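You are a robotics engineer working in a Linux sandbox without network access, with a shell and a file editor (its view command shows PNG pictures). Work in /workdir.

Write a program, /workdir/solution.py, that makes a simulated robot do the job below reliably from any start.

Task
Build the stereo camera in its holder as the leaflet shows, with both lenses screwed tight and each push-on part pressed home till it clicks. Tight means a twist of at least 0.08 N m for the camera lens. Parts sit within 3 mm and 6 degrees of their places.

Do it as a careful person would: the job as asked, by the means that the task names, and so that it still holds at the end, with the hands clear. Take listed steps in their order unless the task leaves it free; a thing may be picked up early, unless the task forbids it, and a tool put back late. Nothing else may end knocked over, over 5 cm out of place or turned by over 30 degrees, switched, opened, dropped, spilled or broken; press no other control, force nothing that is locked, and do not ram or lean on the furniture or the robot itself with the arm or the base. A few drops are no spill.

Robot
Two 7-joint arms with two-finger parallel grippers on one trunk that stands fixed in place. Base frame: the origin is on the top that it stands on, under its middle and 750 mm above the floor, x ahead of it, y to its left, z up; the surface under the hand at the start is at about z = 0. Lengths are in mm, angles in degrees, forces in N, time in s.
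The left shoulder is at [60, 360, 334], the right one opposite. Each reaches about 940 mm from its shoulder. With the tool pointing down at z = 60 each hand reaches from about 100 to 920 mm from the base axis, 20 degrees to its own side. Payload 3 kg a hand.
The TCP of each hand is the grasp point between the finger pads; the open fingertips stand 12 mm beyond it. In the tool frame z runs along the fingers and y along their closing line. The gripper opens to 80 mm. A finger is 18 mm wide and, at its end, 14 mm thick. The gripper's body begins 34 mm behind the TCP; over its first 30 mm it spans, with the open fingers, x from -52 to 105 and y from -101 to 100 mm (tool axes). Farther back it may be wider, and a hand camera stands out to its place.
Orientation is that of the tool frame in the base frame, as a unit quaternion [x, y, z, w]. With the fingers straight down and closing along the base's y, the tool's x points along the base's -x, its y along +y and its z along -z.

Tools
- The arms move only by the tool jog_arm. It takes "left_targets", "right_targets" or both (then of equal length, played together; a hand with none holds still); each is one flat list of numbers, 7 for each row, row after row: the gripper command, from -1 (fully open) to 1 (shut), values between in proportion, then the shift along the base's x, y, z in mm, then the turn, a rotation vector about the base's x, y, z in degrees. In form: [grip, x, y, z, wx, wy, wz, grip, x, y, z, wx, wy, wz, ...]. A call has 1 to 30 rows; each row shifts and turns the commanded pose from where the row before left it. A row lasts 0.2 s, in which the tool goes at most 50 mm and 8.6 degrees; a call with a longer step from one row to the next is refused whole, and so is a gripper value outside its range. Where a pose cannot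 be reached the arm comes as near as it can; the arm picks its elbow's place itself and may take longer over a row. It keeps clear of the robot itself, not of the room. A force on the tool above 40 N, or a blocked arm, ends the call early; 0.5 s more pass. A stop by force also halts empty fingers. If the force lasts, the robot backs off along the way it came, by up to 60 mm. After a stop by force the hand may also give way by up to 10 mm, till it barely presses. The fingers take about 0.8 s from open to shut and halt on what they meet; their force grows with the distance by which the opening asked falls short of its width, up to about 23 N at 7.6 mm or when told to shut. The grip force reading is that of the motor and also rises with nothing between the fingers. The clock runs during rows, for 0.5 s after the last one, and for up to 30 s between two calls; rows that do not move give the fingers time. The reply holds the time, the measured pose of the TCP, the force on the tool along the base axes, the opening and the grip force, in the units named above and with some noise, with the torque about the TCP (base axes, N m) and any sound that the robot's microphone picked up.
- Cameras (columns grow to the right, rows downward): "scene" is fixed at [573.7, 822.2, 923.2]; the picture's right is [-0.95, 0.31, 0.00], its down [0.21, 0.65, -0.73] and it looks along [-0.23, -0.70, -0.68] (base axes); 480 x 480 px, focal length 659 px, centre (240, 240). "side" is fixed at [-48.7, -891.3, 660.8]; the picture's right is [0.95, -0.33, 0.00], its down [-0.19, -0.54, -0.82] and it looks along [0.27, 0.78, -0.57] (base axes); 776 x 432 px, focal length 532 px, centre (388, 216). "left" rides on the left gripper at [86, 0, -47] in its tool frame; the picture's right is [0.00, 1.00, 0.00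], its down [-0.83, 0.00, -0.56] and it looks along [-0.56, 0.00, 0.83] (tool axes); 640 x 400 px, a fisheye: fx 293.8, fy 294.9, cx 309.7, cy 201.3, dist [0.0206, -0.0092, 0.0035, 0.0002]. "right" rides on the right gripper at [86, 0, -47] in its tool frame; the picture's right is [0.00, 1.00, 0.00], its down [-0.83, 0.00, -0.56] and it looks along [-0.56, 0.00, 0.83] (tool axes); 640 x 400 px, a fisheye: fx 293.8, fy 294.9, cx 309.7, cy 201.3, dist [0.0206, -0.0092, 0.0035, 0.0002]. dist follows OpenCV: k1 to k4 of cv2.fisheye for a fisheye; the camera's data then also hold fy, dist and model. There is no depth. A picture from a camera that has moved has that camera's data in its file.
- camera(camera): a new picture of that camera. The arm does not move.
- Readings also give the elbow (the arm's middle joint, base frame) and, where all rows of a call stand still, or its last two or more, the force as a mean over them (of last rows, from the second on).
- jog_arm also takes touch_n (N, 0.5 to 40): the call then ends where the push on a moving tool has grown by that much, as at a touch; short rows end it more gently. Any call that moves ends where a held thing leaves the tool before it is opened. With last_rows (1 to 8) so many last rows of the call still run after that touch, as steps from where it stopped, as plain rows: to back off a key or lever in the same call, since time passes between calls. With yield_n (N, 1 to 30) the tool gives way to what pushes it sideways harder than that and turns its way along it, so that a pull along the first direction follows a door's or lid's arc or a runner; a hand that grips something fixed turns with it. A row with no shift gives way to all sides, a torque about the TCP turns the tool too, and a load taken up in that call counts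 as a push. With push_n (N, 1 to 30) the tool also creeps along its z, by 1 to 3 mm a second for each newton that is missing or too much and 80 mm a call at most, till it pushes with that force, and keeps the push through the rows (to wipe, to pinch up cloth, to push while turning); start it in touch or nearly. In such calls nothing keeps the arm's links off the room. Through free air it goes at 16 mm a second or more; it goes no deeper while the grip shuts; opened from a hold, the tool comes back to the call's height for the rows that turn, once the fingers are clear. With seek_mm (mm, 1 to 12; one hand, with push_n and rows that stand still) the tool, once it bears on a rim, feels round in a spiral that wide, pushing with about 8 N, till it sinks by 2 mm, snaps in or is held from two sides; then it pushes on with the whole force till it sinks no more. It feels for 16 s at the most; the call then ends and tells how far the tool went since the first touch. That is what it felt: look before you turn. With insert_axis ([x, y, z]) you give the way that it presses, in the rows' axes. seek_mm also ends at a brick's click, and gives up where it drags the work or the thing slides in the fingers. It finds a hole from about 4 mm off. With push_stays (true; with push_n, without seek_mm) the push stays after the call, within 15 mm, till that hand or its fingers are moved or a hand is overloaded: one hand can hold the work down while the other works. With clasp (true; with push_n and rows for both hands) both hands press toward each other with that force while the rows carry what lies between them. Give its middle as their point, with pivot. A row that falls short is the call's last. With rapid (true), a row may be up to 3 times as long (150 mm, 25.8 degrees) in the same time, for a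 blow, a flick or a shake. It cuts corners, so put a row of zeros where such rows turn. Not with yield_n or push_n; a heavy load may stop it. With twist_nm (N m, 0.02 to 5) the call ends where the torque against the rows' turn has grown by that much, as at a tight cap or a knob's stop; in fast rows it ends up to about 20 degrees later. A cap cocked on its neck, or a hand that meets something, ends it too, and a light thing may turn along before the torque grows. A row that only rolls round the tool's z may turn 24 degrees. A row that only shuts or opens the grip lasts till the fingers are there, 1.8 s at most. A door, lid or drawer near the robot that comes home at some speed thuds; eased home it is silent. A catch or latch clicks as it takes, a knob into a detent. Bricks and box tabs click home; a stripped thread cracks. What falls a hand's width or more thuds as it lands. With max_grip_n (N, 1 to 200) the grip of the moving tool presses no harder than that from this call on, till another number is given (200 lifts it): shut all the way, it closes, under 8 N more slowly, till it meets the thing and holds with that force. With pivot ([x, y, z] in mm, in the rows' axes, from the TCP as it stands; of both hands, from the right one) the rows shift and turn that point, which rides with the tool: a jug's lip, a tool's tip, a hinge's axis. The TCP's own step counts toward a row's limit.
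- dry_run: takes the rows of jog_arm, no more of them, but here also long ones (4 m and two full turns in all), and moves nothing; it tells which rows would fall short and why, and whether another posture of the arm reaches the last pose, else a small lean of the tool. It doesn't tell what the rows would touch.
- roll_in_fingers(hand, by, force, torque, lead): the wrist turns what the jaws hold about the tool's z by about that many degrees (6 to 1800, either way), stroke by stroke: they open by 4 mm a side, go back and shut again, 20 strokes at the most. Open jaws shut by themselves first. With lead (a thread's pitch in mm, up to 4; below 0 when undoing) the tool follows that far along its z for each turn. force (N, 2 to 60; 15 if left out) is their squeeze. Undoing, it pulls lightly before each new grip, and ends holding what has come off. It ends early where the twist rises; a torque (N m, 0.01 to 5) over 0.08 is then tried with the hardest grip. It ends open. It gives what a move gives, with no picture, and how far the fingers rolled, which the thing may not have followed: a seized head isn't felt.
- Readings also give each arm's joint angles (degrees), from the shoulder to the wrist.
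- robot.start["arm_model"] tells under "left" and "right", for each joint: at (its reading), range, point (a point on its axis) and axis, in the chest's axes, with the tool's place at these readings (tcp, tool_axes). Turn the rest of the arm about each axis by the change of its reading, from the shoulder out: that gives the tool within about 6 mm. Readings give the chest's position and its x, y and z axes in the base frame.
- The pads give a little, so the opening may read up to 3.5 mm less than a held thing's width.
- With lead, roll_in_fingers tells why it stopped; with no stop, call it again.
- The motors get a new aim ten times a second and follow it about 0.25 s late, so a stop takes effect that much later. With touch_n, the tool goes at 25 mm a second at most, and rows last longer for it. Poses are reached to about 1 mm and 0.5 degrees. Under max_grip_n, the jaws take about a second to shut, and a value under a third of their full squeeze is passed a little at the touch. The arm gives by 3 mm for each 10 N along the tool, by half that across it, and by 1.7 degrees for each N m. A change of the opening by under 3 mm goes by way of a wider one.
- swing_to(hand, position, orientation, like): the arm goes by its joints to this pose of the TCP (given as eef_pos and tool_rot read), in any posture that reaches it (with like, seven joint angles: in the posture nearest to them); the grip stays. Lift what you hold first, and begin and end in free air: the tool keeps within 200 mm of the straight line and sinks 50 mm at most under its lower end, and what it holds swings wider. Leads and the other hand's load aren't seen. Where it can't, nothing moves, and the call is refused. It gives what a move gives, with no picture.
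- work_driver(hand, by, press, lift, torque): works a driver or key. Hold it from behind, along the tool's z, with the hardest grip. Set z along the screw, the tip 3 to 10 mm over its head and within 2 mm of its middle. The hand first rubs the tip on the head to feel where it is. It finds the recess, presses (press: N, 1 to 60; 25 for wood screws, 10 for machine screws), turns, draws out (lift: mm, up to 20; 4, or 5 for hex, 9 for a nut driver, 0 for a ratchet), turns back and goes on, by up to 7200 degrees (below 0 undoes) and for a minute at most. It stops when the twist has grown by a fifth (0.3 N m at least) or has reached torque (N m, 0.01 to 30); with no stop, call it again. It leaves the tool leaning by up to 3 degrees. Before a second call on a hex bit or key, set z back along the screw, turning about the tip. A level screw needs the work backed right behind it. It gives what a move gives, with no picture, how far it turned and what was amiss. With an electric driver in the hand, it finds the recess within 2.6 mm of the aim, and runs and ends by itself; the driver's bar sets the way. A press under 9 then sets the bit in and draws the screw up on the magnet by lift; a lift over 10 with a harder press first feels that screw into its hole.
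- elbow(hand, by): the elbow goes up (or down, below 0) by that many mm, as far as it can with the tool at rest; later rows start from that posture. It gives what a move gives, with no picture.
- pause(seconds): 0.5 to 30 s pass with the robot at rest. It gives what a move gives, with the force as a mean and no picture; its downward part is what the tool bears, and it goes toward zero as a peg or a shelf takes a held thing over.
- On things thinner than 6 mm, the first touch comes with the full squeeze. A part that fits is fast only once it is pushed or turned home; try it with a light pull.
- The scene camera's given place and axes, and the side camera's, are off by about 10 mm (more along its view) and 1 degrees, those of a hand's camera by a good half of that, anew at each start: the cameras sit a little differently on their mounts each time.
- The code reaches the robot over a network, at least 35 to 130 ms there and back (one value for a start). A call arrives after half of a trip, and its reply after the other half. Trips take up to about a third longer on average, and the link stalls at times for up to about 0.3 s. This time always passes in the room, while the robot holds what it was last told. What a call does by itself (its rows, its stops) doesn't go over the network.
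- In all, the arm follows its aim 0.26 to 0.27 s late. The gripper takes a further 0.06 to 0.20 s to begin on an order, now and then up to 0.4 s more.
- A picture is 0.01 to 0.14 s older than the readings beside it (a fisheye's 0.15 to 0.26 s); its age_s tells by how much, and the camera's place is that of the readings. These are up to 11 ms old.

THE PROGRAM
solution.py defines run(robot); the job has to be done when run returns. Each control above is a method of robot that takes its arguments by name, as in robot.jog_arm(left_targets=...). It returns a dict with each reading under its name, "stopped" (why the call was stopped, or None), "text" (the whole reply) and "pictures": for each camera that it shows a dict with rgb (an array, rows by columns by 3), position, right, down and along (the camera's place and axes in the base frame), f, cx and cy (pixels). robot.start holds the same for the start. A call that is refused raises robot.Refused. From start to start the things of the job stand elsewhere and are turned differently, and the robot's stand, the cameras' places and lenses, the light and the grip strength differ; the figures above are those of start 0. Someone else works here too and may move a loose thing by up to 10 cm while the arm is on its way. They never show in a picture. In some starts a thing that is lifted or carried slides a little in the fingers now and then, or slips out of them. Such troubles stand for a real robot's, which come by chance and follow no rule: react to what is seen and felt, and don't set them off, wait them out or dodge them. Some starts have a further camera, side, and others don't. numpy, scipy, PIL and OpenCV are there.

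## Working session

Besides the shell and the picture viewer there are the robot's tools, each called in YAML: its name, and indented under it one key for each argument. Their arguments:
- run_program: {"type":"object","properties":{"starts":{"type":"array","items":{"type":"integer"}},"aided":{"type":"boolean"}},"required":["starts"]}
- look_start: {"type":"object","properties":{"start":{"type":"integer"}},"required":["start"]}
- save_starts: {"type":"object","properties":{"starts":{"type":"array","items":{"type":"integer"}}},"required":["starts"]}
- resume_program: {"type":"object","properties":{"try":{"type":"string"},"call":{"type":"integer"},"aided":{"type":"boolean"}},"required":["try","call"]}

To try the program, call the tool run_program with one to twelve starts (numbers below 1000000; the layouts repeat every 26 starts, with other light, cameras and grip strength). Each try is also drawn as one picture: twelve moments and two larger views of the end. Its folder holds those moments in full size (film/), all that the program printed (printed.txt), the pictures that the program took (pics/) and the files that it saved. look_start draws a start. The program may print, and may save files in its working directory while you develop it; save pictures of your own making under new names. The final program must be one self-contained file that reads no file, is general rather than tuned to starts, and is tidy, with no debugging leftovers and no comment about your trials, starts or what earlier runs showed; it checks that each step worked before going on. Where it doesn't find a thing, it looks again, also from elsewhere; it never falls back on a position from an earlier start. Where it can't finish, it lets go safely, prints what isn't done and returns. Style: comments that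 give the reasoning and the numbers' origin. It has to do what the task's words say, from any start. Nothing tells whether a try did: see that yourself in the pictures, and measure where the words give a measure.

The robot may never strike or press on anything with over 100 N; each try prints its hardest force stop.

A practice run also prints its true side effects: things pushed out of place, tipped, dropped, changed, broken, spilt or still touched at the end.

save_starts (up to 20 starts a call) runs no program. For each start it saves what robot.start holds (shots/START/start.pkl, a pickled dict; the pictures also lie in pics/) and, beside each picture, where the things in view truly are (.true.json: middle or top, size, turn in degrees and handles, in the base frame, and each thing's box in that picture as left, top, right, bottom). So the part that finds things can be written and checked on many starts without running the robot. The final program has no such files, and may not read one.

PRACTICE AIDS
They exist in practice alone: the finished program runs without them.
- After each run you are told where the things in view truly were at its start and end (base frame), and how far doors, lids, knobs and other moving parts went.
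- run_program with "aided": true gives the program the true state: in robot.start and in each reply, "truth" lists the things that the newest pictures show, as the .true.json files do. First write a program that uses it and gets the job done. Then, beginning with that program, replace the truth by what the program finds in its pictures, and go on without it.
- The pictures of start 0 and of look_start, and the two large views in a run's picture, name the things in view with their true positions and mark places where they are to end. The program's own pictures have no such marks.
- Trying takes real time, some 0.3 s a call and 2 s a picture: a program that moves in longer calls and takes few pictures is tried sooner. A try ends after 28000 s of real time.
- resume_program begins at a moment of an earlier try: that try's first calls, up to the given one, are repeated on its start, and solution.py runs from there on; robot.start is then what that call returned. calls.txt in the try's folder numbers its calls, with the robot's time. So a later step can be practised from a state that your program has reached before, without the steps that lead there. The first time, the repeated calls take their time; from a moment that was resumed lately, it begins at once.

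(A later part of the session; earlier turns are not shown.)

```bash
cd /workdir && cat src/40_hand.py src/50_bench.py src/60_routes.py
```

```text
# ---------------------------------------------------------------------------------------------
# One arm
# ---------------------------------------------------------------------------------------------

class Trouble(Exception):
    """A step didn't work; the text says what was seen or felt."""


def rows_through(start, poses, command, step):
    """Rows that lead from start through the poses, none longer than `step` mm or the turn that goes with it."""
    rows = []
    for goal in poses:
        move = np.r_[goal[:3, 3] - start[:3, 3], turn_between(start, goal)]
        count = max(1, math.ceil(max(np.linalg.norm(move[:3]), 5.5 * np.linalg.norm(move[3:])) / step))
        rows += [[command, *(move / count)]] * count
        start = goal
    return rows


class Hand:
    def __init__(self, robot, name):
        self.robot, self.name, self.reply = robot, name, robot.start
        self.side = 1 if name == "left" else -1
        self.shoulder = np.array([60.0, 360.0 * self.side, 334.0])
        self.rest_bearing = 17.0                # degrees outward from straight ahead
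        self.mount = CAMERA_IN_TOOL.copy()      # shared with its shots, so calibration corrects them too
        self.command = max(-1.0, 1 - self.opening / 40)
        self.hue, self.offsets, self.clicks = None, [], 0

    @property
    def tool(self):
        m = np.eye(4)
        m[:3, :3] = Rotation.from_quat(self.reply[self.name + "_tool_rot"]).as_matrix()
        m[:3, 3] = self.reply[self.name + "_eef_pos"]
        return m

    @property
    def opening(self):
        return self.reply[self.name + "_grip_width"]

    @property
    def force(self):
        return np.array(self.reply[self.name + "_contact_force"])

    @property
    def rest(self):
        """High over the leaflets and clear of the other arm."""
        return self.from_polar(320, self.side * self.rest_bearing, 600, 0, 0)

    def polar(self, tool):
        """A tool pose as distance and bearing from the shoulder, height, yaw from that bearing, and tip.
        The yaw is given within the last joint's range, whose middle is 45 degrees off."""
        x, y = tool[0, 3] - self.shoulder[0], tool[1, 3] - self.shoulder[1]
        bearing = math.degrees(math.atan2(y, x))
        yaw = wrap(yaw_of(tool) - bearing + 45 * self.side) - 45 * self.side
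        return np.array([math.hypot(x, y), bearing, tool[2, 3], yaw, math.degrees(math.atan2(tool[2, 0], -tool[2, 2]))])

    def from_polar(self, distance, bearing, z, yaw, tip):
        x, y = self.shoulder[:2] + distance * np.array([math.cos(math.radians(bearing)), math.sin(math.radians(bearing))])
        return tool_down(x, y, z, bearing + yaw, tip)

    def note(self, reply):
        self.reply = reply
        self.clicks += "snap" in reply["text"] or "click" in reply["text"]
        if "out of reach" in reply["text"] and not reply["stopped"]:
            raise Trouble(f"the {self.name} arm doesn't reach where it has to go")
        return reply["stopped"]

    def jog(self, rows, **options):
        """Plays the rows; returns why they were stopped, if they were."""
        for first in range(0, len(rows), 30):
            flat = [float(value) for row in rows[first:first + 30] for value in row]
            if self.note(self.robot.jog_arm(**{self.name + "_targets": flat}, **options)):
                break
        return self.reply["stopped"]

    def straighten(self):
        """Goes by its joints to the rest pose, with the elbow on top. Work near a column winds the arm
        up, and it doesn't unwind by itself."""
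        posture = [-self.rest_bearing, -38.0, 0.0, 113.0, 0.0, 105.0, 0.0]     # as the arm's model gives it
        if abs(np.subtract(self.reply[self.name + "_joint angles"], posture)).max() > 20:
            self.note(self.robot.swing_to(hand=self.name, position=self.rest[:3, 3].tolist(), like=posture,
                                          orientation=Rotation.from_matrix(self.rest[:3, :3]).as_quat().tolist()))

    def still(self, count):
        return [[self.command, 0, 0, 0, 0, 0, 0]] * count

    def follow(self, poses, step=45.0):
        """Goes through free air, and ends at rest: a picture is up to 0.26 s older than its call."""
        if self.jog(rows_through(self.tool, poses, self.command, step) + self.still(1)):
            raise Trouble(f"the {self.name} hand was stopped on its way: {self.reply['stopped']}")

    def feel_toward(self, goal, force, step=4.0):
        """Goes slowly to a pose near by, unless the push grows by `force` first; tells whether it did."""
        return bool(self.jog(rows_through(self.tool, [goal], self.command, step), touch_n=force))

    def home_in(self, goal, within, degrees=0.7):
        """Friction in the joints leaves a move 1 to 2 mm out; a few corrections take that away."""
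        for _ in range(6):
            shift, turn = goal[:3, 3] - self.tool[:3, 3], turn_between(self.tool, goal)
            if math.hypot(*shift[:2]) < within and abs(shift[2]) < 1.0 and np.linalg.norm(turn) < degrees:
                return
            part_way = shifted(self.tool, *(0.8 * shift))
            part_way[:3, :3] = pose(0, 0, 0, *(0.8 * turn))[:3, :3] @ part_way[:3, :3]
            if self.jog(rows_through(self.tool, [part_way], self.command, 10.0)):
                raise Trouble(f"the {self.name} hand met something: {self.reply['stopped']}")
        if apart(goal, self.tool) > 2.5:
            raise Trouble(f"the {self.name} hand doesn't get to its place")

    def seek(self, reach):
        """Presses down lightly and feels round in a spiral for the hole or peg."""
        self.jog(self.still(10), push_n=8, seek_mm=reach, insert_axis=[0, 0, -1])

    def aim_opening(self, opening):
        """The fingers go to this opening with the next move."""
        self.command = float(np.clip(1 - opening / 40, -1, 1))

    def set_opening(self, opening):
        self.aim_opening(opening)
        self.jog(self.still(1))

    def could_follow(self, way, then=()):
        """Asks the robot, which knows its joints and its own outline, whether every pose is in reach."""
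        stride = 1 + len(way) // (31 - len(then))       # a dry run has 30 rows at most
        rows = rows_through(self.tool, [*way[::-stride][::-1], *then], self.command, 4000.0)
        try:
            reply = self.robot.dry_run(**{self.name + "_targets": [float(value) for row in rows for value in row]})
        except self.robot.Refused:
            return False
        return "every row is in reach" in reply["text"]

    def look(self):
        picture = self.robot.camera(camera=self.name)["pictures"][self.name]
        u, _, vt = np.linalg.svd(np.array([picture["right"], picture["down"], picture["along"]]).T)
        stated = np.eye(4)
        stated[:3, :3], stated[:3, 3] = u @ vt, picture["position"]
        # The camera's stated place follows the tool with less noise than the readings, but at a steady offset.
        tool = stated @ inverse(CAMERA_IN_TOOL)
        self.offsets.append(self.tool[:3, 3] - tool[:3, 3])
        shot = Shot(picture, shifted(tool, *np.median(self.offsets, axis=0)), self.mount, self.opening)
        shot.table = table_tint(shot, self.hue)
        if self.hue is None:
            self.hue = shot.table[1:]
        return shot
# ---------------------------------------------------------------------------------------------
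# What stands where, and where a hand has room
# ---------------------------------------------------------------------------------------------

MARGINS = (1.5, 3.0, 5.0, 8.0, 15.0)        # sideways gaps that the relief is tested for
# The robot keeps its hands this far from the axes of its two columns (found with dry runs).
COLUMN_RADIUS = 103.0
COLUMNS = np.array([(60.0, 360.0), (60.0, -360.0)])
POLE = Shape().box(160, 100, 0, 400, x=-25, edges="")       # the camera pole and its clamp, between the arms


def skin(low, high, spacing):
    """Points on the faces of a box."""
    axes = [np.linspace(a, b, 2 + int((b - a) / spacing)) for a, b in zip(low, high)]
    points = np.stack(np.meshgrid(*axes), -1).reshape(-1, 3)
    return points[((points == low) | (points == high)).any(1)]


# In the tool frame, as measured in side pictures: housing, camera, the block opposite it, and the wrist.
HAND_SKIN = np.vstack([skin((-22, -102, -105), (22, 102, -33.5), 8), skin((70, -16, -90), (96, 16, -50), 8),
                       skin((90, -16, -90), (110, 16, -66), 8), skin((-54, -16, -82), (-22, 16, -45), 8),
                       skin((-42, -42, -290), (42, 42, -105), 14)])
# One finger, from its pad outward: 14 mm thick at the end, slanting away to 30 mm at the housing.
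FINGER_SKIN = np.vstack([skin((-9, 0, -7), (9, 14, 12), 4), skin((-10, 8, -16), (10, 21, -9), 4),
                         skin((-10, 14, -31), (10, 30, -18), 5)])


@functools.cache
def hand_points(opening):
    finger = FINGER_SKIN + (0, opening / 2, 0)
    return np.vstack([finger, finger * (1, -1, 1), HAND_SKIN])


@dataclass(eq=False)
class Thing:
    kind: Kind
    place: np.ndarray           # where it is, or was last before it was lifted
    seated: bool = False
    held: np.ndarray = None     # its pose in the tool frame, while it is in a hand
    looked: np.ndarray = None   # that pose as the hand's camera makes it out, which is 1 to 2 mm off along its sight
    width: float = 0.0          # the fingers' opening round it


class Relief:
    """The height of everything on the table. Hands come from above, so that is all they need to miss."""

    def __init__(self, walls, solids):
        heights = walls.copy()
        for shape, place in solids:
            for corners in shape.hulls():
                corners = carry(place, corners)
                patch = np.zeros_like(heights)
                outline = np.rint(16 * (corners[:, 1::-1] - (PLAN_Y[0, 0], PLAN_X[0, 0])) / CELL).astype(np.int32)
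                cv2.fillConvexPoly(patch, cv2.convexHull(outline), corners[:, 2].max(), shift=4)
                heights = np.maximum(heights, patch)
        self.grown = []
        for margin in MARGINS:
            steps = np.arange(-8, 9) * CELL
            self.grown.append(cv2.dilate(heights, (np.hypot(*np.meshgrid(steps, steps)) <= margin).astype(np.uint8)))

    def room(self, points):
        """The widest margin by which the points miss everything; 0 if they don't."""
        (rows, columns), z = cells(points), points[:, 2] - 1.5
        for margin, heights in zip(MARGINS[::-1], self.grown[::-1]):
            low = z < heights[rows, columns]
            if not low.any():
                return margin
            rows, columns, z = rows[low], columns[low], z[low]
        return 0.0

    def rise(self, points):
        """How far the points must be raised to pass everything, by the widest margin."""
        return (self.grown[-1][cells(points)] - points[:, 2]).max()


def leaflet_walls(shots, cover):
    """Heights for the two leaflet stands behind the parts, which show as broad pale areas. Either is
    270 high, leans away at 26 degrees near the table and keeps 65 mm behind its front edge at the top."""
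    off = abs(carry(inverse(cover), np.dstack([PLAN_X, PLAN_Y, 0 * PLAN_X])))
    pale = (plan_view(shots, 0.0)[..., 2] > 0.11) & (PLAN_X > 370) & ((off[..., 0] > 150) | (off[..., 1] > 42))
    pale = cv2.morphologyEx(pale.astype(np.uint8), cv2.MORPH_CLOSE, np.ones((3, 3)))
    # Only what is broader than any part stays, with the corners that this sieve would round off.
    pale &= cv2.dilate(cv2.morphologyEx(pale, cv2.MORPH_OPEN, np.ones((23, 31))), np.ones((19, 19)))
    # Dark print leaves gaps in the front edge; those under 120 mm are bridged.
    front = minimum_filter1d(grey_opening(np.where(pale, PLAN_X, 620.0).min(0), 60), 7)
    return np.where(PLAN_X > front + 65, 270, np.clip((PLAN_X - front + 1) / 0.49, 0, None)).astype(np.float32)


def rack_under(things):
    """The rack (280 x 40 x 16), placed by the lenses and markers that stand in it."""
    spots = np.array([t.place[:2, 3] for t in things if t.kind.stands_at])
    along = np.linalg.svd(spots - spots.mean(0))[2][0]
    spread = (spots - spots.mean(0)) @ along
    x, y = spots.mean(0) + along * (spread.max() + spread.min()) / 2
    return Shape().box(290, 42, 0, 16, edges=""), pose(x, y, rz=math.degrees(math.atan2(along[1], along[0])))
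# ---------------------------------------------------------------------------------------------
# Where an arm can put its hand, and how it gets there
# ---------------------------------------------------------------------------------------------

def strain(hand, tool):
    """How awkward a pose is for the arm: 0 if easy, infinite if out of reach.

    The wrist lies 207 mm behind the TCP and 88 mm off the tool's axis. The elbow's range lets it be
    212 to 719 mm from the shoulder. The last joint turns from -209 to 119 degrees.
    """
    sight = hand.shoulder - (tool[:3, 3] - 207 * tool[:3, 2])
    axial = sight @ tool[:3, 2]
    span = math.hypot(math.sqrt(max(0.0, sight @ sight - axial ** 2)) - 88, axial)
    twist = hand.side * hand.polar(tool)[3]
    if not (205 < span < 710 and -200 < twist < 112):
        return math.inf
    return max(0, 245 - span) / 10 + max(0, span - 660) / 15 + max(0, twist - 75, -165 - twist) / 15 + abs(twist) / 150


def crowding(points):
    """The like for a hand, given by the points of its skin, that comes near a column."""
    x, y = points[:, 0] - COLUMNS[0, 0], abs(points[:, 1]) - COLUMNS[0, 1]
    gap = math.sqrt((x * x + y * y).min()) - COLUMN_RADIUS
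    return math.inf if gap < -6 else max(0, 15 - gap) / 5 + max(0, -gap)


def route(hand, start, goal, relief, points):
    """Poses from start to goal, round the arm's own column and over everything.
    `points` is the skin of the hand and of its load, in the tool frame."""
    corners = [hand.polar(start), hand.polar(goal)]
    # Near its column an arm can take few poses, so it turns and tips the hand farther out.
    if abs(corners[1] - corners[0])[[1, 3, 4]].max() > 12 or abs(corners[1][2] - corners[0][2]) > 100:
        corners[1:1] = [np.r_[max(corner[0], 300), corner[1:]] for corner in corners]
    stations = [corners[0]]
    for first, last in zip(corners, corners[1:]):
        change = abs(last - first) * (1, max(first[0], last[0]) / 57.3, 1, 4, 4)
        stations += list(np.linspace(first, last, 1 + math.ceil(change.max() / 50))[1:])
    stations = np.array(stations + [corners[-1]] * (len(stations) == 1))
    between = [hand.from_polar(*s) for s in np.linspace(stations[:-1], stations[1:], 4, endpoint=False, axis=1).reshape(-1, 5)]
    needed = np.array([tool[2, 3] + relief.rise(carry(tool, points)) + 18 for tool in between]).reshape(-1, 4).max(1)
    stations[:, 2] = np.max([stations[:, 2], np.r_[needed, 0], np.r_[0, needed]], axis=0)
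    # One rise and one descent, with no dips between them.
    stations[:, 2] = np.minimum(np.maximum.accumulate(stations[:, 2]), np.maximum.accumulate(stations[::-1, 2])[::-1])
    return [hand.from_polar(*s) for s in stations] + [goal]
```

```bash
cd /workdir && cat src/70_survey.py src/75_plan.py
```

```text
# ---------------------------------------------------------------------------------------------
# Looking the bench over
# ---------------------------------------------------------------------------------------------

# The order of search: plain things first, so that they can rule out look-alikes at their places.
SEARCH_ORDER = (PROCESSOR, SENSOR, PROJECTOR, HOOD, SINK, MOUNT, LENS, LAMP, MARKER)
SURE = 0.3                  # real parts reach a quality of 0.4 to 0.9, stray spots 0.25
# TCP places for the left hand, mirrored for the right; a zigzag, so one view shows what the fingers hide in another.
VIEWS = ((330, 470), (440, 280), (330, 90))
MORE_VIEWS = ((440, 520), (340, 280), (430, 30), (220, 60))
VIEW_HEIGHT = 310.0         # over the leaflets
# Yaw and tip of the close views that calibrate a camera; the second set is added if the first isn't enough.
CALIBRATION_ANGLES = (((-65, 0), (0, 30), (65, 0), (0, -10)), ((-40, 25), (40, 25), (85, 15), (-85, 15)))


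class Bench:
    """What is known of the table, and the moves that both hands need."""

    def __init__(self, robot):
        self.hands = [Hand(robot, "left"), Hand(robot, "right")]
        self.holder, self.rack, self.things = None, None, []
        # Until the leaflets have been seen, anything may be as high as they are.
        self.walls = np.full(PLAN_X.shape, 270, np.float32)

    def seats(self, step):
        return [self.holder.place @ pose(x, y, step.z) for x, y in step.seats]

    def empty_seats(self, step):
        return [seat for seat in self.seats(step)
                if not any(t.kind is step.kind and np.linalg.norm((t.place - seat)[:3, 3]) < 8 for t in self.things)]

    def loose(self, *kinds):
        return [t for t in self.things if not t.seated and (t.kind in kinds or not kinds)]

    def relief(self, *without, finished=False):
        """The relief without these things; `finished` adds the camera as it will be."""
        solids = [(t.kind.shape, t.place) for t in [self.holder] + self.things if t and t not in without]
        solids += [(step.kind.shape, seat) for step in STEPS[:-1] if finished for seat in self.seats(step)]
        return Relief(self.walls, solids + [(POLE, pose())] + ([self.rack] if self.rack else []))

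    def way(self, hand, goal, load=None):
        points = hand_points(round(max(hand.opening, 40 * (1 - hand.command))))
        if load:
            points = np.vstack([points, carry(load.held, np.vstack([load.kind.shape.points, *load.kind.shape.hulls()]))])
        return route(hand, hand.tool, goal, self.relief(load), points)

    def travel(self, hand, goal, load=None, then=()):
        """Takes a hand to a pose, after sending the other one out of the way. Where its present posture
        would leave that pose or those in `then` out of reach, it starts afresh from its rest."""
        self.make_way_for(hand)
        if then and not hand.could_follow(self.way(hand, goal, load), then):
            self.park(hand, load)
        hand.follow(self.way(hand, goal, load))

    def park(self, hand, load=None):
        if np.linalg.norm((hand.tool - hand.rest)[:3, 3]) > 20:
            hand.follow(self.way(hand, hand.rest, load))
        hand.straighten()

    def park_both(self):
        for hand in self.hands:
            self.park(hand)

    def make_way_for(self, hand):
        self.park(self.hands[hand is self.hands[0]])

    def overview(self, views):
        shots = []
        for hand in self.hands:
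            for x, y in views:
                hand.aim_opening(4)     # nearly shut fingers hide least
                self.travel(hand, tool_down(x, y * hand.side, VIEW_HEIGHT, 0, 34))     # the camera looks straight down
                shots.append(hand.look())
        return shots

    def vacant(self, *without):
        """The cells where the middle of a loose part could be."""
        taken = self.relief(*without).grown[1] > 17     # the rack is lower than that, and has parts in it
        for x, y in COLUMNS:
            taken |= np.hypot(PLAN_X - x, PLAN_Y - y) < 80
        return ~taken & (PLAN_X > 10)

    def find_big_things(self, shots):
        """Finds the holder, the cover and the leaflets. Each is fitted in one shot, so this works even
        before the cameras are calibrated."""
        found = finds(shots, HOLDER, (PLAN_X > 100) & (PLAN_X < 520), 2, 1)
        cover = self.find_cover(shots, 1)
        if found and found[0][0] > SURE and cover:
            self.holder, self.walls = Thing(HOLDER, found[0][1]), leaflet_walls(shots, cover.place)
        return self.holder

    def take_stock(self, shots):
        """Finds all small parts that aren't seated yet; returns the names of those that are missing."""
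        self.things, missing = [t for t in self.things if t.seated or t.kind is COVER or t.place[2, 3] > 30], []
        for kind in SEARCH_ORDER:
            count = len(STEP_OF[kind].seats) - sum(t.kind is kind for t in self.things)
            for quality, place in finds(shots, kind, self.vacant(), count + 3) if count else ():
                crowded = any(apart(place, t.place) < 0.45 * (kind.size[1] + t.kind.size[1]) for t in self.things)
                if count and quality > SURE and not crowded:
                    self.things.append(Thing(kind, place))
                    count -= 1
            missing += [kind.name] * count
        return missing

    def find_cover(self, shots, views):
        self.things = [t for t in self.things if t.seated or t.kind is not COVER]
        if not any(t.kind is COVER for t in self.things):
            found = finds(shots, COVER, (PLAN_X > 100) & (PLAN_X < 520), 2, views)
            self.things += [Thing(COVER, place) for quality, place in found[:1] if quality > SURE]
        return next((t for t in self.things if t.kind is COVER), None)

    def find_loose_parts(self, shots):
        known = self.things
        for more in ((), MORE_VIEWS):
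            shots = shots + self.overview(more)
            missing = self.take_stock(shots) if self.find_cover(shots, 3) else [COVER.name]
            if not missing:
                return
            self.things = known
        raise Trouble("not to be seen: " + ", ".join(missing))

    def calibrate(self, hand, far_shots):
        """Looks at the holder with the hand turned and tipped several ways, and so finds the camera's seat.
        Returns the holder's place."""
        relief, points = self.relief(), hand_points(4)
        shots = [min(far_shots, key=lambda shot: apart(shot.camera, self.holder.place))]
        self.make_way_for(hand)
        for angles in CALIBRATION_ANGLES:
            for yaw, tip in angles:
                views = []
                for along in range(-140, 141, 20):
                    distance, bearing = hand.polar(self.holder.place @ pose(x=along))[:2]
                    tool = hand.from_polar(distance, bearing, 130, yaw, tip)
                    skin_there = carry(tool, points)
                    if relief.room(skin_there) == MARGINS[-1]:
                        views.append((strain(hand, tool) + crowding(skin_there) + abs(along) / 100, along, tool))
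                for cost, _, tool in sorted(views)[:6]:
                    if cost < math.inf and hand.could_follow(route(hand, hand.tool, tool, relief, points)):
                        self.travel(hand, tool)
                        shots.append(hand.look())
                        break
            holder = calibrate_on_holder(shots, self.holder.place)
            if holder is not None:
                return holder
        raise Trouble(f"the {hand.name} camera's pictures of the holder don't agree")

    def survey(self):
        for hand in self.hands:     # straight up first: a hand may start beside a leaflet
            hand.follow([shifted(hand.tool, z=max(0.0, 380 - hand.tool[2, 3]))])
        shots = self.overview(VIEWS)
        if not self.find_big_things(shots) and not self.find_big_things(shots + self.overview(MORE_VIEWS)):
            raise Trouble("the holder and the cover aren't both to be seen")
        holders = [self.calibrate(hand, [s for s in shots if s.mount is hand.mount]) for hand in self.hands[::-1]]
        if apart(*holders) > 3:
            raise Trouble("the two hands see the holder at different places")
        self.holder.place = pose(*np.mean(holders, axis=0)[:2, 3], rz=np.mean([yaw_of(place) for place in holders]))
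        self.find_loose_parts(shots)
        self.walls, self.rack = leaflet_walls(shots, self.loose(COVER)[0].place), rack_under(self.things)
        # A shoulder bulges out across its arm's direction. Where the other hand has to work beside it,
        # the arm rests pointing sideways, so that the bulge is out of the way.
        for hand in self.hands:
            if hand.polar(self.holder.place)[0] < 300:
                hand.rest_bearing = 90.0
# ---------------------------------------------------------------------------------------------
# Choosing a hand and a grasp for each part
# ---------------------------------------------------------------------------------------------

TIPS = (0, 15, -15, 30, -30, 40, 48, 55)    # a tipped hand reaches places near a column; beyond these it meets the table
HOVER = 45.0                # a part is looked at from this far above its grasp
PICK_GAPS, RELEASE_GAPS = (16, 8), (10, 6)  # by how much the fingers are wider than the part; the wider if there is room
ROOM_COST = dict(zip(MARGINS, (5.0, 2.0, 0.8, 0.3, 0.0)))
EASY, AWKWARD = 3.0, 7.0    # costs of a leg: below the first nothing better is sought, above the second a detour is
DETOUR = 5.0                # the cost of putting a part down on its way


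@dataclass(frozen=True, eq=False)
class Grasp:
    cost: float
    tool: np.ndarray        # the tool's pose in the part's frame
    width: float            # of the part, between the fingers
    hold: tuple             # grasps with the same hold differ only by a turn of a round part
    askew: bool             # not square to the part's sides: good enough only to take it out of a corner


@functools.cache
def grasps(kind):
    found, half = [], np.divide(kind.size, 2)
    shifts = (0, 20, -20, 40, -40) if kind is COVER else (0, 4, -4) if kind is MARKER else (0, 8, -8)
    for tip, shift, yaw in itertools.product(TIPS, shifts, range(-180, 180, 90 if kind is COVER else 15)):
        skew = 0 if kind.round else abs(wrap(yaw, 90))
        width = kind.size[abs(wrap(yaw, 180)) < 45] / math.cos(math.radians(skew)) + 18 * math.tan(math.radians(skew))
        # A finger's lowest corner is 12 beyond the TCP and 9 to its side; it stays 2.5 above the part's underside.
        corner = 12 * math.cos(math.radians(tip)) + 9 * math.sin(math.radians(abs(tip)))
        usual = max(kind.grip, 2.5 + corner)
        for height in (usual, kind.shallow + corner) if width < 64 and skew < 40 else ():
            tool = pose(rz=0 if kind.round else yaw) @ tool_down(shift, 0, height, 0, tip)
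            if not (abs(carry(shifted(tool, z=-half[2]), HAND_SKIN)) < half + 2).all(1).any():
                cost = (tip / 30) ** 2 + 1.5 * abs(shift) / shifts[1] + 1.2 * (height > usual) + skew / 5
                found.append(Grasp(cost, pose(rz=yaw if kind.round else 0) @ tool, width,
                                   (tip, shift, height, kind.round or yaw), skew > 0))
    return found


@dataclass(eq=False)
class Stance:
    """A way for one hand to stand around a part that rests at `place`."""
    cost: float
    hand: Hand
    place: np.ndarray
    grasp: Grasp
    opening: float
    reachable: bool = None

    @property
    def tool(self):
        return self.place @ self.grasp.tool

    @property
    def leeway(self):
        """Down to the stance, 3 mm round it and up again: what the arm must be able to do there."""
        return [shifted(self.tool, *shift) for shift in ((3, 0, 0), (0, 3, 0), (-3, 0, 0), (0, -3, 0), (0, 0, HOVER))]


def stances(hands, relief, choice, place, gaps, hover=HOVER):
    """Those grasps that have room and are within reach, both at the part and `hover` above it; cheapest first."""
    found = []
    for grasp in choice:
        tool = place @ grasp.tool
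        strains = {hand: max(strain(hand, tool), strain(hand, shifted(tool, z=hover))) for hand in hands}
        for gap in gaps if min(strains.values()) < math.inf else ():
            points = carry(tool, hand_points(grasp.width + gap))
            room = relief.room(points) if grasp.width + gap < 80 else 0
            if room:
                cost = grasp.cost + crowding(points) + ROOM_COST[room] + (gaps[0] - gap) / 8
                found += [Stance(cost + more, hand, place, grasp, grasp.width + gap)
                          for hand, more in strains.items() if cost + more < math.inf]
            if room >= MARGINS[2]:
                break
    return sorted(found, key=lambda stance: stance.cost)


def legs(picks, puts):
    """(cost, pick, put) for each way to carry a part without a new grasp, cheapest first."""
    by_hold = {}
    for put in puts:
        by_hold.setdefault((put.hand, put.grasp.hold), []).append(put)
    return sorted(((pick.cost + put.cost, pick, put) for pick in picks
                   for put in by_hold.get((pick.hand, pick.grasp.hold), ())), key=lambda leg: leg[0])


def spare_places(kind, relief, keep_clear, count=12):
    """Places on the bare table, in easy reach of both arms if there are such, where a part can wait."""
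    clear = cv2.distanceTransform((relief.grown[0] == 0).astype(np.uint8), cv2.DIST_L2, 5) * CELL - kind.size[1] / 2
    score = np.where((clear > 12) & (PLAN_X > 90) & (abs(PLAN_Y) < 380), np.minimum(clear, 50), -np.inf)
    for x, y in COLUMNS:
        distance = np.hypot(PLAN_X - x, PLAN_Y - y)
        score -= np.where(distance < 150, np.inf, np.maximum(0, 320 - distance) / 4 + np.maximum(0, distance - 680) / 4)
    for place in keep_clear:
        score[around(place, 170)] = -np.inf
    places = []
    while len(places) < count and score.max() > -np.inf:
        at = np.unravel_index(score.argmax(), score.shape)
        places.append(pose(PLAN_X[at], PLAN_Y[at]))
        score[around(places[-1], 55)] = -np.inf
    return places


class Planner:
    """A plan is (cost, pick, put) or, by way of a spare place, (cost, pick, put, pick, put)."""
    NO_PLAN = (math.inf,)

    def __init__(self, bench):
        self.bench = bench

    def picks(self, thing, choice, *without, finished=False):
        relief = self.bench.relief(thing, *without, finished=finished)
        return stances(self.bench.hands, relief, choice, thing.place, PICK_GAPS)

    def puts(self, kind, choice, seat):
        square = [grasp for grasp in choice if not grasp.askew]
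        return stances(self.bench.hands, self.bench.relief(), square, seat, RELEASE_GAPS, STEP_OF[kind].entry + 15)

    def reachable(self, stance):
        """My own model of the arm is rough near its limits, so the robot has the last word."""
        if stance.reachable is None:
            self.bench.park_both()
            stance.reachable = stance.hand.could_follow(self.bench.way(stance.hand, shifted(stance.tool, z=HOVER)), stance.leeway)
        return stance.reachable

    def first_reachable(self, plans):
        return next((plan for plan in plans if all(self.reachable(stance) for stance in plan[1:])), self.NO_PLAN)

    def best_holds(self, found, count=5):
        """The cheapest reachable stances, one for each hold."""
        best = {}
        for stance in found[:150]:
            if len(best) < count and (stance.hand, stance.grasp.hold) not in best and self.reachable(stance):
                best[stance.hand, stance.grasp.hold] = stance
        return list(best.values())

    def detour(self, thing, picks, puts, keep_clear=(), finished=False):
        kind, relief, plans = thing.kind, self.bench.relief(thing, finished=finished), []
        picks, puts = self.best_holds(picks), self.best_holds(puts)
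        if not picks or not puts:
            return self.NO_PLAN
        holds = {stance.grasp.hold for stance in picks + puts}
        choice = [grasp for grasp in grasps(kind) if grasp.hold in holds]
        if kind is MARKER:      # it can't stand on its stem, but it can wait in another of the cover's holes
            places = [seat for seat in self.bench.empty_seats(STEP_OF[kind]) if apart(seat, puts[0].place) > 1]
        else:
            places = [spot @ pose(rz=yaw_of(puts[0].place) + turn) for spot in spare_places(kind, relief, keep_clear)
                      for turn in ((0,) if kind.round else (0, 30, -30, 60, -60))]
            places = [place for place in places if relief.room(carry(shifted(place, z=2), kind.shape.points)) >= MARGINS[3]]
        for place in places:
            there = stances(self.bench.hands, relief, choice, place, PICK_GAPS[:1])
            plans += [(a[0] + b[0] + DETOUR, *a[1:], *b[1:]) for a in legs(picks, there)[:8] for b in legs(there, puts)[:8]]
        return self.first_reachable(sorted(plans, key=lambda plan: plan[0]))

    def aside(self, thing, keep_clear=()):
        """A plan that takes a part to a spare place, from where it can be fitted when its turn comes."""
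        kind = thing.kind
        puts = self.puts(kind, grasps(kind), self.bench.seats(STEP_OF[kind])[0])
        return self.detour(thing, self.picks(thing, grasps(kind)), puts, keep_clear, finished=True)

    def unblock(self, thing):
        """A loose neighbour that leaves no room for the hand at this part, and the plan that takes it away."""
        near = sorted((t for t in self.bench.loose() if t is not thing and not t.kind.stands_at
                       and apart(t.place, thing.place) < 150 + t.kind.size[0] / 2), key=lambda t: apart(t.place, thing.place))
        for group in [group for count in (1, 2, 3) for group in itertools.combinations(near[:4], count)]:
            if self.best_holds(self.picks(thing, grasps(thing.kind), *group), 1):
                for blocker in group:
                    plan = self.aside(blocker, [thing.place])
                    if plan is not self.NO_PLAN:
                        return blocker, plan
        return thing, self.NO_PLAN

    def shut_in_later(self, thing):
        """Whether the camera, once it has grown, will leave no room to take this part."""
        return not self.best_holds(self.picks(thing, grasps(thing.kind), *self.bench.loose(), finished=True), 1)

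    def next_move(self, kind, seats):
        """The part that is to move next, so that one of these seats gets filled, and its plan."""
        for choice in ([grasp for grasp in grasps(kind) if grasp.cost <= 1], grasps(kind)):
            # The hardest seat first, while its neighbours are still empty.
            puts = max((self.puts(kind, choice, seat) for seat in seats), key=lambda found: found[0].cost if found else math.inf)
            picks = {thing: self.picks(thing, choice) for thing in self.bench.loose(kind)}
            plan = self.first_reachable(legs([pick for found in picks.values() for pick in found], puts))
            if plan[0] < EASY:
                break
        if plan[0] > (1000 if kind is LENS else AWKWARD):       # a lens stands none too well on its thread
            plan = min([plan] + [self.detour(thing, found, puts) for thing, found in picks.items()], key=lambda p: p[0])
        if plan is not self.NO_PLAN:
            return next(thing for thing in picks if thing.place is plan[1].place), plan
        for thing, found in picks.items():
            if not self.best_holds(found, 1):
                blocker, plan = self.unblock(thing)
                if plan is not self.NO_PLAN:
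                    return blocker, plan
        raise Trouble(f"no hand can bring the {kind.name} to its seat")

    def screwing_stance(self, lens):
        """An upright stance at the lens, and the widest stroke (clockwise from it) that the arm can make."""
        upright = [grasp for grasp in grasps(LENS) if grasp.cost == 0]
        found = stances(self.bench.hands, self.bench.relief(lens), upright, lens.place, (16,))
        costs = {(stance.hand, round(stance.hand.polar(stance.tool)[3])): stance.cost for stance in found}
        self.bench.park_both()
        for stroke in (120, 90, 60, 30):
            options = []
            for stance in found:
                hand, yaw = stance.hand, round(stance.hand.polar(stance.tool)[3])
                options.append((max(costs.get((hand, yaw - turn), math.inf) for turn in range(0, stroke + 1, 15)), stance))
            for cost, stance in sorted(options, key=lambda option: option[0]):
                turned = [stance.tool @ pose(rz=turn) for turn in (0, -8, stroke / 2, stroke + 8, stroke / 2, 0)]
                if cost < math.inf and stance.hand.could_follow(self.bench.way(stance.hand, shifted(stance.tool, z=HOVER)), turned):
                    return stance, stroke
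        raise Trouble("no hand can turn the camera lens")
```

```bash
cd /workdir && cat src/80_job.py; cat dev/mk.sh dev/run_job.py dev/spy.py dev/summ.sh
```

```text
# ---------------------------------------------------------------------------------------------
# Handling the parts
# ---------------------------------------------------------------------------------------------

SEEN = 0.4                  # the share of its edges that a part shows at least, if it is where it is sought
PRESS = 14.0                # N; catches take at 6 N or less, and parts begin to slide in the fingers at 23 N
PITCH, THREAD = 1.0, 1080.0 # the lens goes in by 1 mm a turn, for three turns
TWIST = 0.14                # N m; well over the 0.08 asked for, well under what a fine thread bears


class Lost(Trouble):
    """A part isn't where it was thought to be."""


def fit_in_hand(shot, kind, guess):
    """A held part's pose in the tool frame, and the share of its edges that fit. It can slide in the pads' plane."""
    def slid(u):
        return pose(u[0], u[1], u[2], ry=u[3]) @ guess

    found, share, _ = fit([Sighting(shot, kind.shape)], lambda u: [inverse(shot.mount) @ slid(u)], [2, 0.3, 2, 3])
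    return slid(found), share


class Builder:
    def __init__(self, robot):
        self.bench = Bench(robot)
        self.planner = Planner(self.bench)

    def screens(self, thing, place):
        """The other things that may hide a part of what is at this place."""
        others = [t for t in self.bench.things + [self.bench.holder] if t is not thing and t.held is None]
        return [(t.kind.shape, t.place) for t in others if apart(t.place, place) < 120 + t.kind.size[0] / 2]

    def locate(self, shot, thing, reach):
        place, share = settle([shot], thing.kind, thing.place, reach, self.screens(thing, thing.place))
        say('locate', thing.kind.name, place[:2, 3], 'moved', place[:2, 3] - thing.place[:2, 3], 'yaw %.1f share %.2f' % (yaw_of(place), share))  #DBG
        return place, share

    def pick_up(self, thing, stance):
        hand, kind = stance.hand, thing.kind
        hand.aim_opening(stance.opening)
        self.bench.travel(hand, shifted(stance.tool, z=HOVER), then=stance.leeway)
        place, share = self.locate(hand.look(), thing, 6)
        if share < SEEN or apart(place, thing.place) > 6:
            raise Lost(f"the {kind.name} is no longer where it was")
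        thing.place, goal = place, place @ stance.grasp.tool
        if hand.feel_toward(shifted(goal, z=25), 6, 5) or hand.feel_toward(shifted(goal, z=0.5), 6, 5):
            raise Lost(f"the fingers met something on their way down to the {kind.name}")
        hand.home_in(goal, 1.0)
        hand.set_opening(0)
        # The pads give by up to 3.5 mm, and a part taken askew may turn square.
        if not -4.5 - 16 * stance.grasp.askew < hand.opening - stance.grasp.width < 2.0:
            hand.set_opening(stance.opening)
            raise Lost(f"the fingers didn't close on the {kind.name}")
        shot = hand.look()
        place, share = self.locate(shot, thing, 2)
        held = inverse(hand.tool) @ (place if share > SEEN else thing.place)
        say('held', (held @ stance.grasp.tool)[:3, 3], turn_between(np.eye(4), held @ stance.grasp.tool))  #DBG
        # Across the fingers it is they that set the part, more exactly than a picture tells.
        thing.held = shifted(inverse(stance.grasp.tool), held[0, 3] - inverse(stance.grasp.tool)[0, 3], 0,
                             held[2, 3] - inverse(stance.grasp.tool)[2, 3]) if not stance.grasp.askew else held
        thing.looked, share = fit_in_hand(shot, kind, thing.held)
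        say('bias', (thing.looked @ inverse(thing.held))[:3, 3], turn_between(thing.held, thing.looked), 'share %.2f' % share)  #DBG
        thing.width = hand.opening

    def check_load(self, hand, thing, shot):
        """Sees how the part sits in the fingers now: it may have slid."""
        if hand.opening < thing.width - 5:
            thing.held = None
            raise Lost(f"the {thing.kind.name} slipped out of the fingers")
        slides = np.array([pose(x, 0, z, ry=pitch) for x in range(-8, 9) for z in range(-6, 15) for pitch in (-8, 0, 8)])
        sighting = Sighting(shot, thing.kind.shape)
        best = slides[sighting.search(inverse(shot.mount) @ thing.looked, inverse(thing.looked) @ slides @ thing.looked, 1.0).argmax()]
        fits = [fit_in_hand(shot, thing.kind, guess) for guess in (thing.looked, best @ thing.looked)]
        for looked, share in fits:  #DBG
            say('load', (looked @ inverse(thing.looked))[:3, 3], turn_between(thing.looked, looked), 'share %.2f' % share)  #DBG
        looked, share = fits[fits[1][1] > fits[0][1] + 0.08]
        slide = looked @ inverse(thing.looked)
        if share > SEEN and (np.linalg.norm(slide[:3, 3]) > 1.5 or np.linalg.norm(turn_between(thing.looked, looked)) > 3):
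            say('SLID', slide[:3, 3])  #DBG
            thing.held, thing.looked = slide @ thing.held, looked

    def refit(self, shot, thing, reference):
        """How the camera's body, as far as it is built, is shifted from where it was thought to be."""
        screens = self.screens(reference, reference.place) + [(thing.kind.shape, shot.tool @ thing.held)]
        sighting = Sighting(shot, reference.kind.shape, screens)
        found, share, errors = fit([sighting], lambda u: [inverse(shot.camera) @ reference.place @ pose(u[0], u[1], u[2], rz=u[3])],
                                   [0.7, 0.7, 0.3, 0.2], (3.0, 2.0, 1.5))
        say('refit', reference.kind.name, found, 'share %.2f' % share, errors)  #DBG
        return reference.place @ pose(found[0], found[1], rz=found[3]) @ inverse(reference.place) if share > SEEN else np.eye(4)

    def sink(self, hand, goal, step):
        """Lowers the held part to its seat; `goal` is the tool's pose with the part home."""
        def gap():
            return hand.tool[2, 3] - goal[2, 3]

        hand.home_in(shifted(goal, z=step.entry + 12), 1.0, 0.3 if step.kind is COVER else 0.7)
        # Each stage of the descent makes good the sideways error that the one before has left.
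        for height in (step.entry + 7, step.entry + 3):
            hand.feel_toward(shifted(goal, z=height), 5)
        stalls = 0
        while gap() > 2 and stalls < 4:
            before = gap()
            guided = math.hypot(*hand.force[:2]) > 2.5 or stalls
            aim = shifted(hand.tool, z=-before) if guided else goal
            if hand.feel_toward(shifted(aim, z=max(before - 14, -2)), 5, 3.0) and before - gap() < 1:
                stalls += 1
                if stalls == 2 and gap() > 2:
                    hand.seek(4)
        if step.kind is not LENS:
            hand.feel_toward(shifted(hand.tool, z=-8), PRESS, 1.5)
        say('sunk gap %.2f' % gap(), 'off', (hand.tool - goal)[:2, 3], 'stalls', stalls)  #DBG
        return gap()

    def let_go(self, hand, thing, opening):
        hand.set_opening(opening)
        thing.held = None
        hand.follow([shifted(hand.tool, z=HOVER)], 25)

    def fit_in(self, thing, pick, put):
        hand, step = put.hand, STEP_OF[thing.kind]
        slip = inverse(pick.grasp.tool) @ inverse(thing.held)
        self.bench.travel(hand, shifted(put.tool @ slip, z=step.entry + 15), thing, put.leeway)
        shot = hand.look()
        self.check_load(hand, thing, shot)
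        slip = inverse(pick.grasp.tool) @ inverse(thing.held)
        reference = next((t for t in self.bench.things if t.kind is COVER and t.seated), self.bench.holder)
        seat = self.refit(shot, thing, reference) @ put.place
        clicks = hand.clicks
        gap = self.sink(hand, seat @ put.grasp.tool @ slip, step)
        say('clicks', hand.clicks - clicks)  #DBG
        thing.place = seat
        self.let_go(hand, thing, put.opening)
        shot = hand.look()
        found, share, errors = fit([Sighting(shot, thing.kind.shape, self.screens(thing, seat))],
                                   lambda u: [inverse(shot.camera) @ seat @ pose(*u)], [0.4, 0.4, 3, 2, 2, 2])
        say('SEATED', thing.kind.name, 'gap %.2f' % gap, found, 'share %.2f' % share, errors)  #DBG
        if gap > 3:
            raise Trouble(f"the {thing.kind.name} stays {gap:.0f} mm above its seat")

    def put_down(self, thing, pick, put):
        hand = put.hand
        self.bench.travel(hand, shifted(put.tool, z=15), thing, put.leeway)
        if hand.opening < pick.grasp.width - 21:
            thing.held = None
            raise Lost(f"the {thing.kind.name} slipped out of the fingers")
        hand.feel_toward(shifted(put.tool, z=-4), 2, 3.0)
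        place = hand.tool @ thing.held
        thing.place = pose(place[0, 3], place[1, 3], rz=yaw_of(place))
        self.let_go(hand, thing, put.opening)

    def carry_out(self, thing, plan):
        """Carries out the first leg of a plan."""
        say('PLAN', thing.kind.name, thing.place[:2, 3], ' > '.join(map(fmt, plan[1:])), plan[2].place[:2, 3])  #DBG
        self.pick_up(thing, plan[1])
        (self.fit_in if len(plan) == 3 or thing.kind is MARKER else self.put_down)(thing, plan[1], plan[2])
        thing.seated = len(plan) == 3

    def screw_tight(self, lens):
        stance, stroke = self.planner.screwing_stance(lens)
        hand, turned, stops = stance.hand, 0.0, 0
        say('SCREW', fmt(stance), stroke)  #DBG
        hand.aim_opening(stance.opening)
        self.bench.travel(hand, shifted(stance.tool, z=HOVER))
        if hand.feel_toward(shifted(stance.tool, z=0.5), 6, 5):
            raise Trouble("the fingers met something on their way down to the camera lens")
        while stops < 2 and turned < 1.5 * THREAD:
            hand.aim_opening(stance.opening)
            hand.follow([stance.tool])
            hand.home_in(stance.tool, 0.8)
            hand.note(hand.robot.roll_in_fingers(hand=hand.name, by=stroke, force=15, torque=TWIST, lead=PITCH))
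            turned += float(re.search(r"fingers rolled: (-?[\d.]+)", hand.reply["text"])[1])
            stops = stops + 1 if "twist" in hand.reply["text"] else 0
        say('SCREWED', turned, stops)  #DBG
        lens.place = shifted(lens.place, z=-PITCH * THREAD / 360)
        hand.aim_opening(stance.opening)
        hand.follow([shifted(hand.tool, z=HOVER)], 25)
        if stops < 2 or turned < 0.8 * THREAD:
            raise Trouble(f"a camera lens isn't tight after {turned:.0f} degrees")

    def make_room_ahead(self):
        """Moves aside those parts that the growing camera would shut in."""
        for kind in (LAMP, HOOD):
            for thing in self.bench.loose(kind):
                while self.planner.shut_in_later(thing):
                    mover, plan = thing, self.planner.aside(thing)
                    if plan is Planner.NO_PLAN:
                        mover, plan = self.planner.unblock(thing)
                    if plan is Planner.NO_PLAN:
                        break
                    self.carry_out(mover, plan)

    def do_step(self, step):
        bench = self.bench
        for _ in range(len(step.seats) * 3 + 4):
            seats = bench.empty_seats(step)
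            if not seats:
                return
            try:
                if step.kind is LENS and len(seats) == 2:
                    self.make_room_ahead()
                thing, plan = self.planner.next_move(step.kind, seats)
                self.carry_out(thing, plan)
                if thing.kind is LENS and thing.seated:
                    self.screw_tight(thing)
            except Lost as trouble:
                print(f"{trouble}; looking again")
                bench.find_loose_parts(bench.overview(VIEWS))
        raise Trouble(f"the {step.kind.name} didn't get to its seat")

    def build(self):
        self.bench.survey()
        for step in STEPS:
            self.do_step(step)
        self.bench.park_both()
#!/bin/bash
cd /workdir; { for f in src/[0-8]*.py; do cat $f; echo; echo; done; cat dev/spy.py -; } > solution.py
def fmt(s): return '%s y%d t%d s%d h%d o%d c%.1f'%(s.hand.name[0],s.hand.polar(s.tool)[3],*s.grasp.hold[:3],s.opening-s.grasp.width,s.cost)
def run(robot):
    global say
    spy=Spy(robot); say=lambda *a: spy.say('   #',*a); B=Builder(spy); b=B.bench; shots=[]
    look=Hand.look
    def look2(self):
        got=[]
        class R: 
            def camera(_,**kw):
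                r=spy.camera(**kw); got.append(r); return r
        self.robot=R(); sh=look(self); self.robot=spy
        shots.append((self.name,got[0]['pictures'][self.name],sh.tool,self.opening,sh.table,spy.n,[(t.kind.name,t.place,t.seated,t.held) for t in b.things],got[0].get('truth'))); return sh
    Hand.look=look2
    check=Builder.check_load
    def check2(self,hand,thing,shot):
        P=shot.tool@thing.held@pose(z=thing.kind.size[2]/2)
        c=[t for t in getattr(spy,'seen',[]) if t['name']==thing.kind.name]
        if c:
            t=min(c,key=lambda t:np.linalg.norm(t['centre']-P[:3,3])); say('truth in hand',shot.tool[:3,:3].T@(t['centre']-P[:3,3]),'tilt',t['tilt'],'yaw %.0f'%wrap(t['yaw']-yaw_of(P),180))
        check(self,hand,thing,shot)
    Builder.check_load=check2
    survey=Bench.survey; D={}
    def survey2(self):
        survey(self)
        say('SURVEY',self.holder.place[:2,3],'%.2f'%yaw_of(self.holder.place),[(inverse(CAMERA_IN_TOOL)@h.mount)[:3,3] for h in self.hands],'cpu %.0f'%time.process_time())
        D.update(mounts=[h.mount for h in b.hands],holder=b.holder.place,things=[(t.kind.name,t.place) for t in b.things],walls=b.walls)
    Bench.survey=survey2
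    try: B.build(); say('DONE')
    except Exception:
        say('FAILED',traceback.format_exc())
        for h in b.hands: h.look()
    say('REAL %.0f cpu %.0f'%(time.time()-spy.t0,time.process_time()))
    pickle.dump(dict(D,shots=shots,truth=list(spy.truth.values())),open('scene.pkl','wb'))
import pickle, re, time, traceback
np.set_printoptions(suppress=True, precision=2, linewidth=200)
def short(t):
    return ' | '.join(l[:(75 if l.startswith("stopped in") else 260)] for l in t.split('\n') if l.strip() and not re.match(r'(left|right)_(eef|tool|contact|moment|grip|joint|elbow|mean)|chest|time|stops so far|(left|right) joints allow',l))
class Spy:
    """Logs every call of the program."""
    def __init__(s,robot):
        s.robot=robot; s.start=robot.start; s.Refused=robot.Refused; s.n=0; s.pics=[]; s.truth={}; s.log=open('spy.txt','w'); s.last=dict(robot.start); s.t0=time.time()
    def say(s,*a): print(*a,file=s.log,flush=True)
    def __getattr__(s,name):
        f=getattr(s.robot,name)
        def call(**kw):
            s.n+=1
            try: r=f(**kw)
            except s.Refused as e:
                s.say(s.n,name,'REFUSED',e); raise
            h=kw.get('hand') or kw.get('camera') or ('left' if 'left_targets' in kw else 'right')
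            rows=np.array(kw.get(h+'_targets',[0]*7)).reshape(-1,7); opt={k:v for k,v in kw.items() if 'targets' not in k}
            for t in r.get('truth') or []: s.truth[(t['name'],tuple(t['centre']))]=t
            if r.get('truth'): s.seen=r['truth']
            if name=='camera':
                s.say(s.n,'camera',h)
            elif name=='dry_run': s.say(s.n,'dry',h,len(rows),short(r['text'])[:200])
            else:
                s.last=r; m=np.eye(4); m[:3,:3]=Rotation.from_quat(r[h+'_tool_rot']).as_matrix()
                s.say(s.n,name[:3],h[0],len(rows),'g%.2f'%rows[-1,0],opt or '','t%.0f'%r['time'],np.array(r[h+'_eef_pos']),'yaw%.0f tip%.0f'%(yaw_of(m),math.degrees(math.atan2(m[2,0],-m[2,2]))),'F',np.array(r[h+'_contact_force']),'w',r[h+'_grip_width'],'q',np.round(r[h+'_joint angles']).astype(int),short(r['text']))
            return r
        return call
#!/bin/bash
for d in runs/$1_*; do echo "== $d $(grep -h REAL $d/spy.txt) dry $(grep -c ' dry ' $d/spy.txt)"; grep -h "SLID\|SCREW\|DONE\|^[A-Za-z]*\(Error\|Trouble\|Lost\)\|slipped\|thud\|left the\|leaves" $d/spy.txt | cut -c1-230; done
```

```bash
cd /workdir && ls runs | tail -30; grep -n "pop" runs/028_*/spy.txt | cut -c1-330; echo; grep -h "heard" runs/028_*/spy.txt | sed 's/.*heard/heard/' | cut -c1-80 | sort | uniq -c
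```

```text
024_start89
024_start90
024_start91
025_start79
025_start81
025_start82
025_start83
025_start84
025_start85
025_start86
025_start89
025_start90
025_start91
025_start92
025_start93
026_start94
026_start95
027_start95
028_start100
028_start101
028_start102
028_start103
028_start105
028_start116
028_start117
028_start121
028_start96
028_start97
028_start98
028_start99
runs/028_start98/spy.txt:772:601 jog l 6 g1.00 {'touch_n': 14.0} t1096 [249.   65.9  77.4] yaw-59 tip0 F [0.3 0.5 2.4] w 40.8 q [ 19   5  35 164 -15  12   9] heard: pop | stopped in row 4 (left hand): the force on the tool changed by as much as w
runs/028_start99/spy.txt:759:575 jog r 6 g1.00 {'touch_n': 14.0} t1139 [249.5 113.4  78.1] yaw75 tip-1 F [-0.6 -0.4  0.4] w 41.5 q [ 21  29  43 133 -40  30  22] heard: pop | stopped in row 5 (right hand): the force on the tool changed by as much as 

      1 heard: pop | stopped in row 4 (left hand): the force on the tool changed by as m
      1 heard: pop | stopped in row 5 (right hand): the force on the tool changed by as 
      3 heard: snap
      7 heard: snap | stopped in row 10 (left hand): it sank and bears again, or is held
      9 heard: snap | stopped in row 10 (right hand): it sank and bears again, or is hel
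      1 heard: snap | stopped in row 2 (right hand): the force on the tool changed by as
      2 heard: snap | stopped in row 3 (left hand): the force on the tool changed by as 
      9 heard: snap | stopped in row 4 (right hand): the force on the tool changed by as
      9 heard: snap | stopped in row 5 (left hand): the force on the tool changed by as 
      6 heard: snap | stopped in row 5 (right hand): the force on the tool changed by as
      2 heard: snap | stopped in row 6 (left hand): it sank and bears again, or is held 
      1 heard: snap | stopped in row 6 (right hand): it sank and bears again, or is held
      1 heard: snap | stopped in row 6 (right hand): the force on the tool changed by as
      2 heard: snap | stopped in row 8 (left hand): it sank and bears again, or is held 
      1 heard: snap | stopped in row 8 (right hand): it sank and bears again, or is held
      3 heard: snap | stopped in row 9 (left hand): it sank and bears again, or is held 
      1 heard: snap | stopped in row 9 (right hand): it sank and bears again, or is held
```

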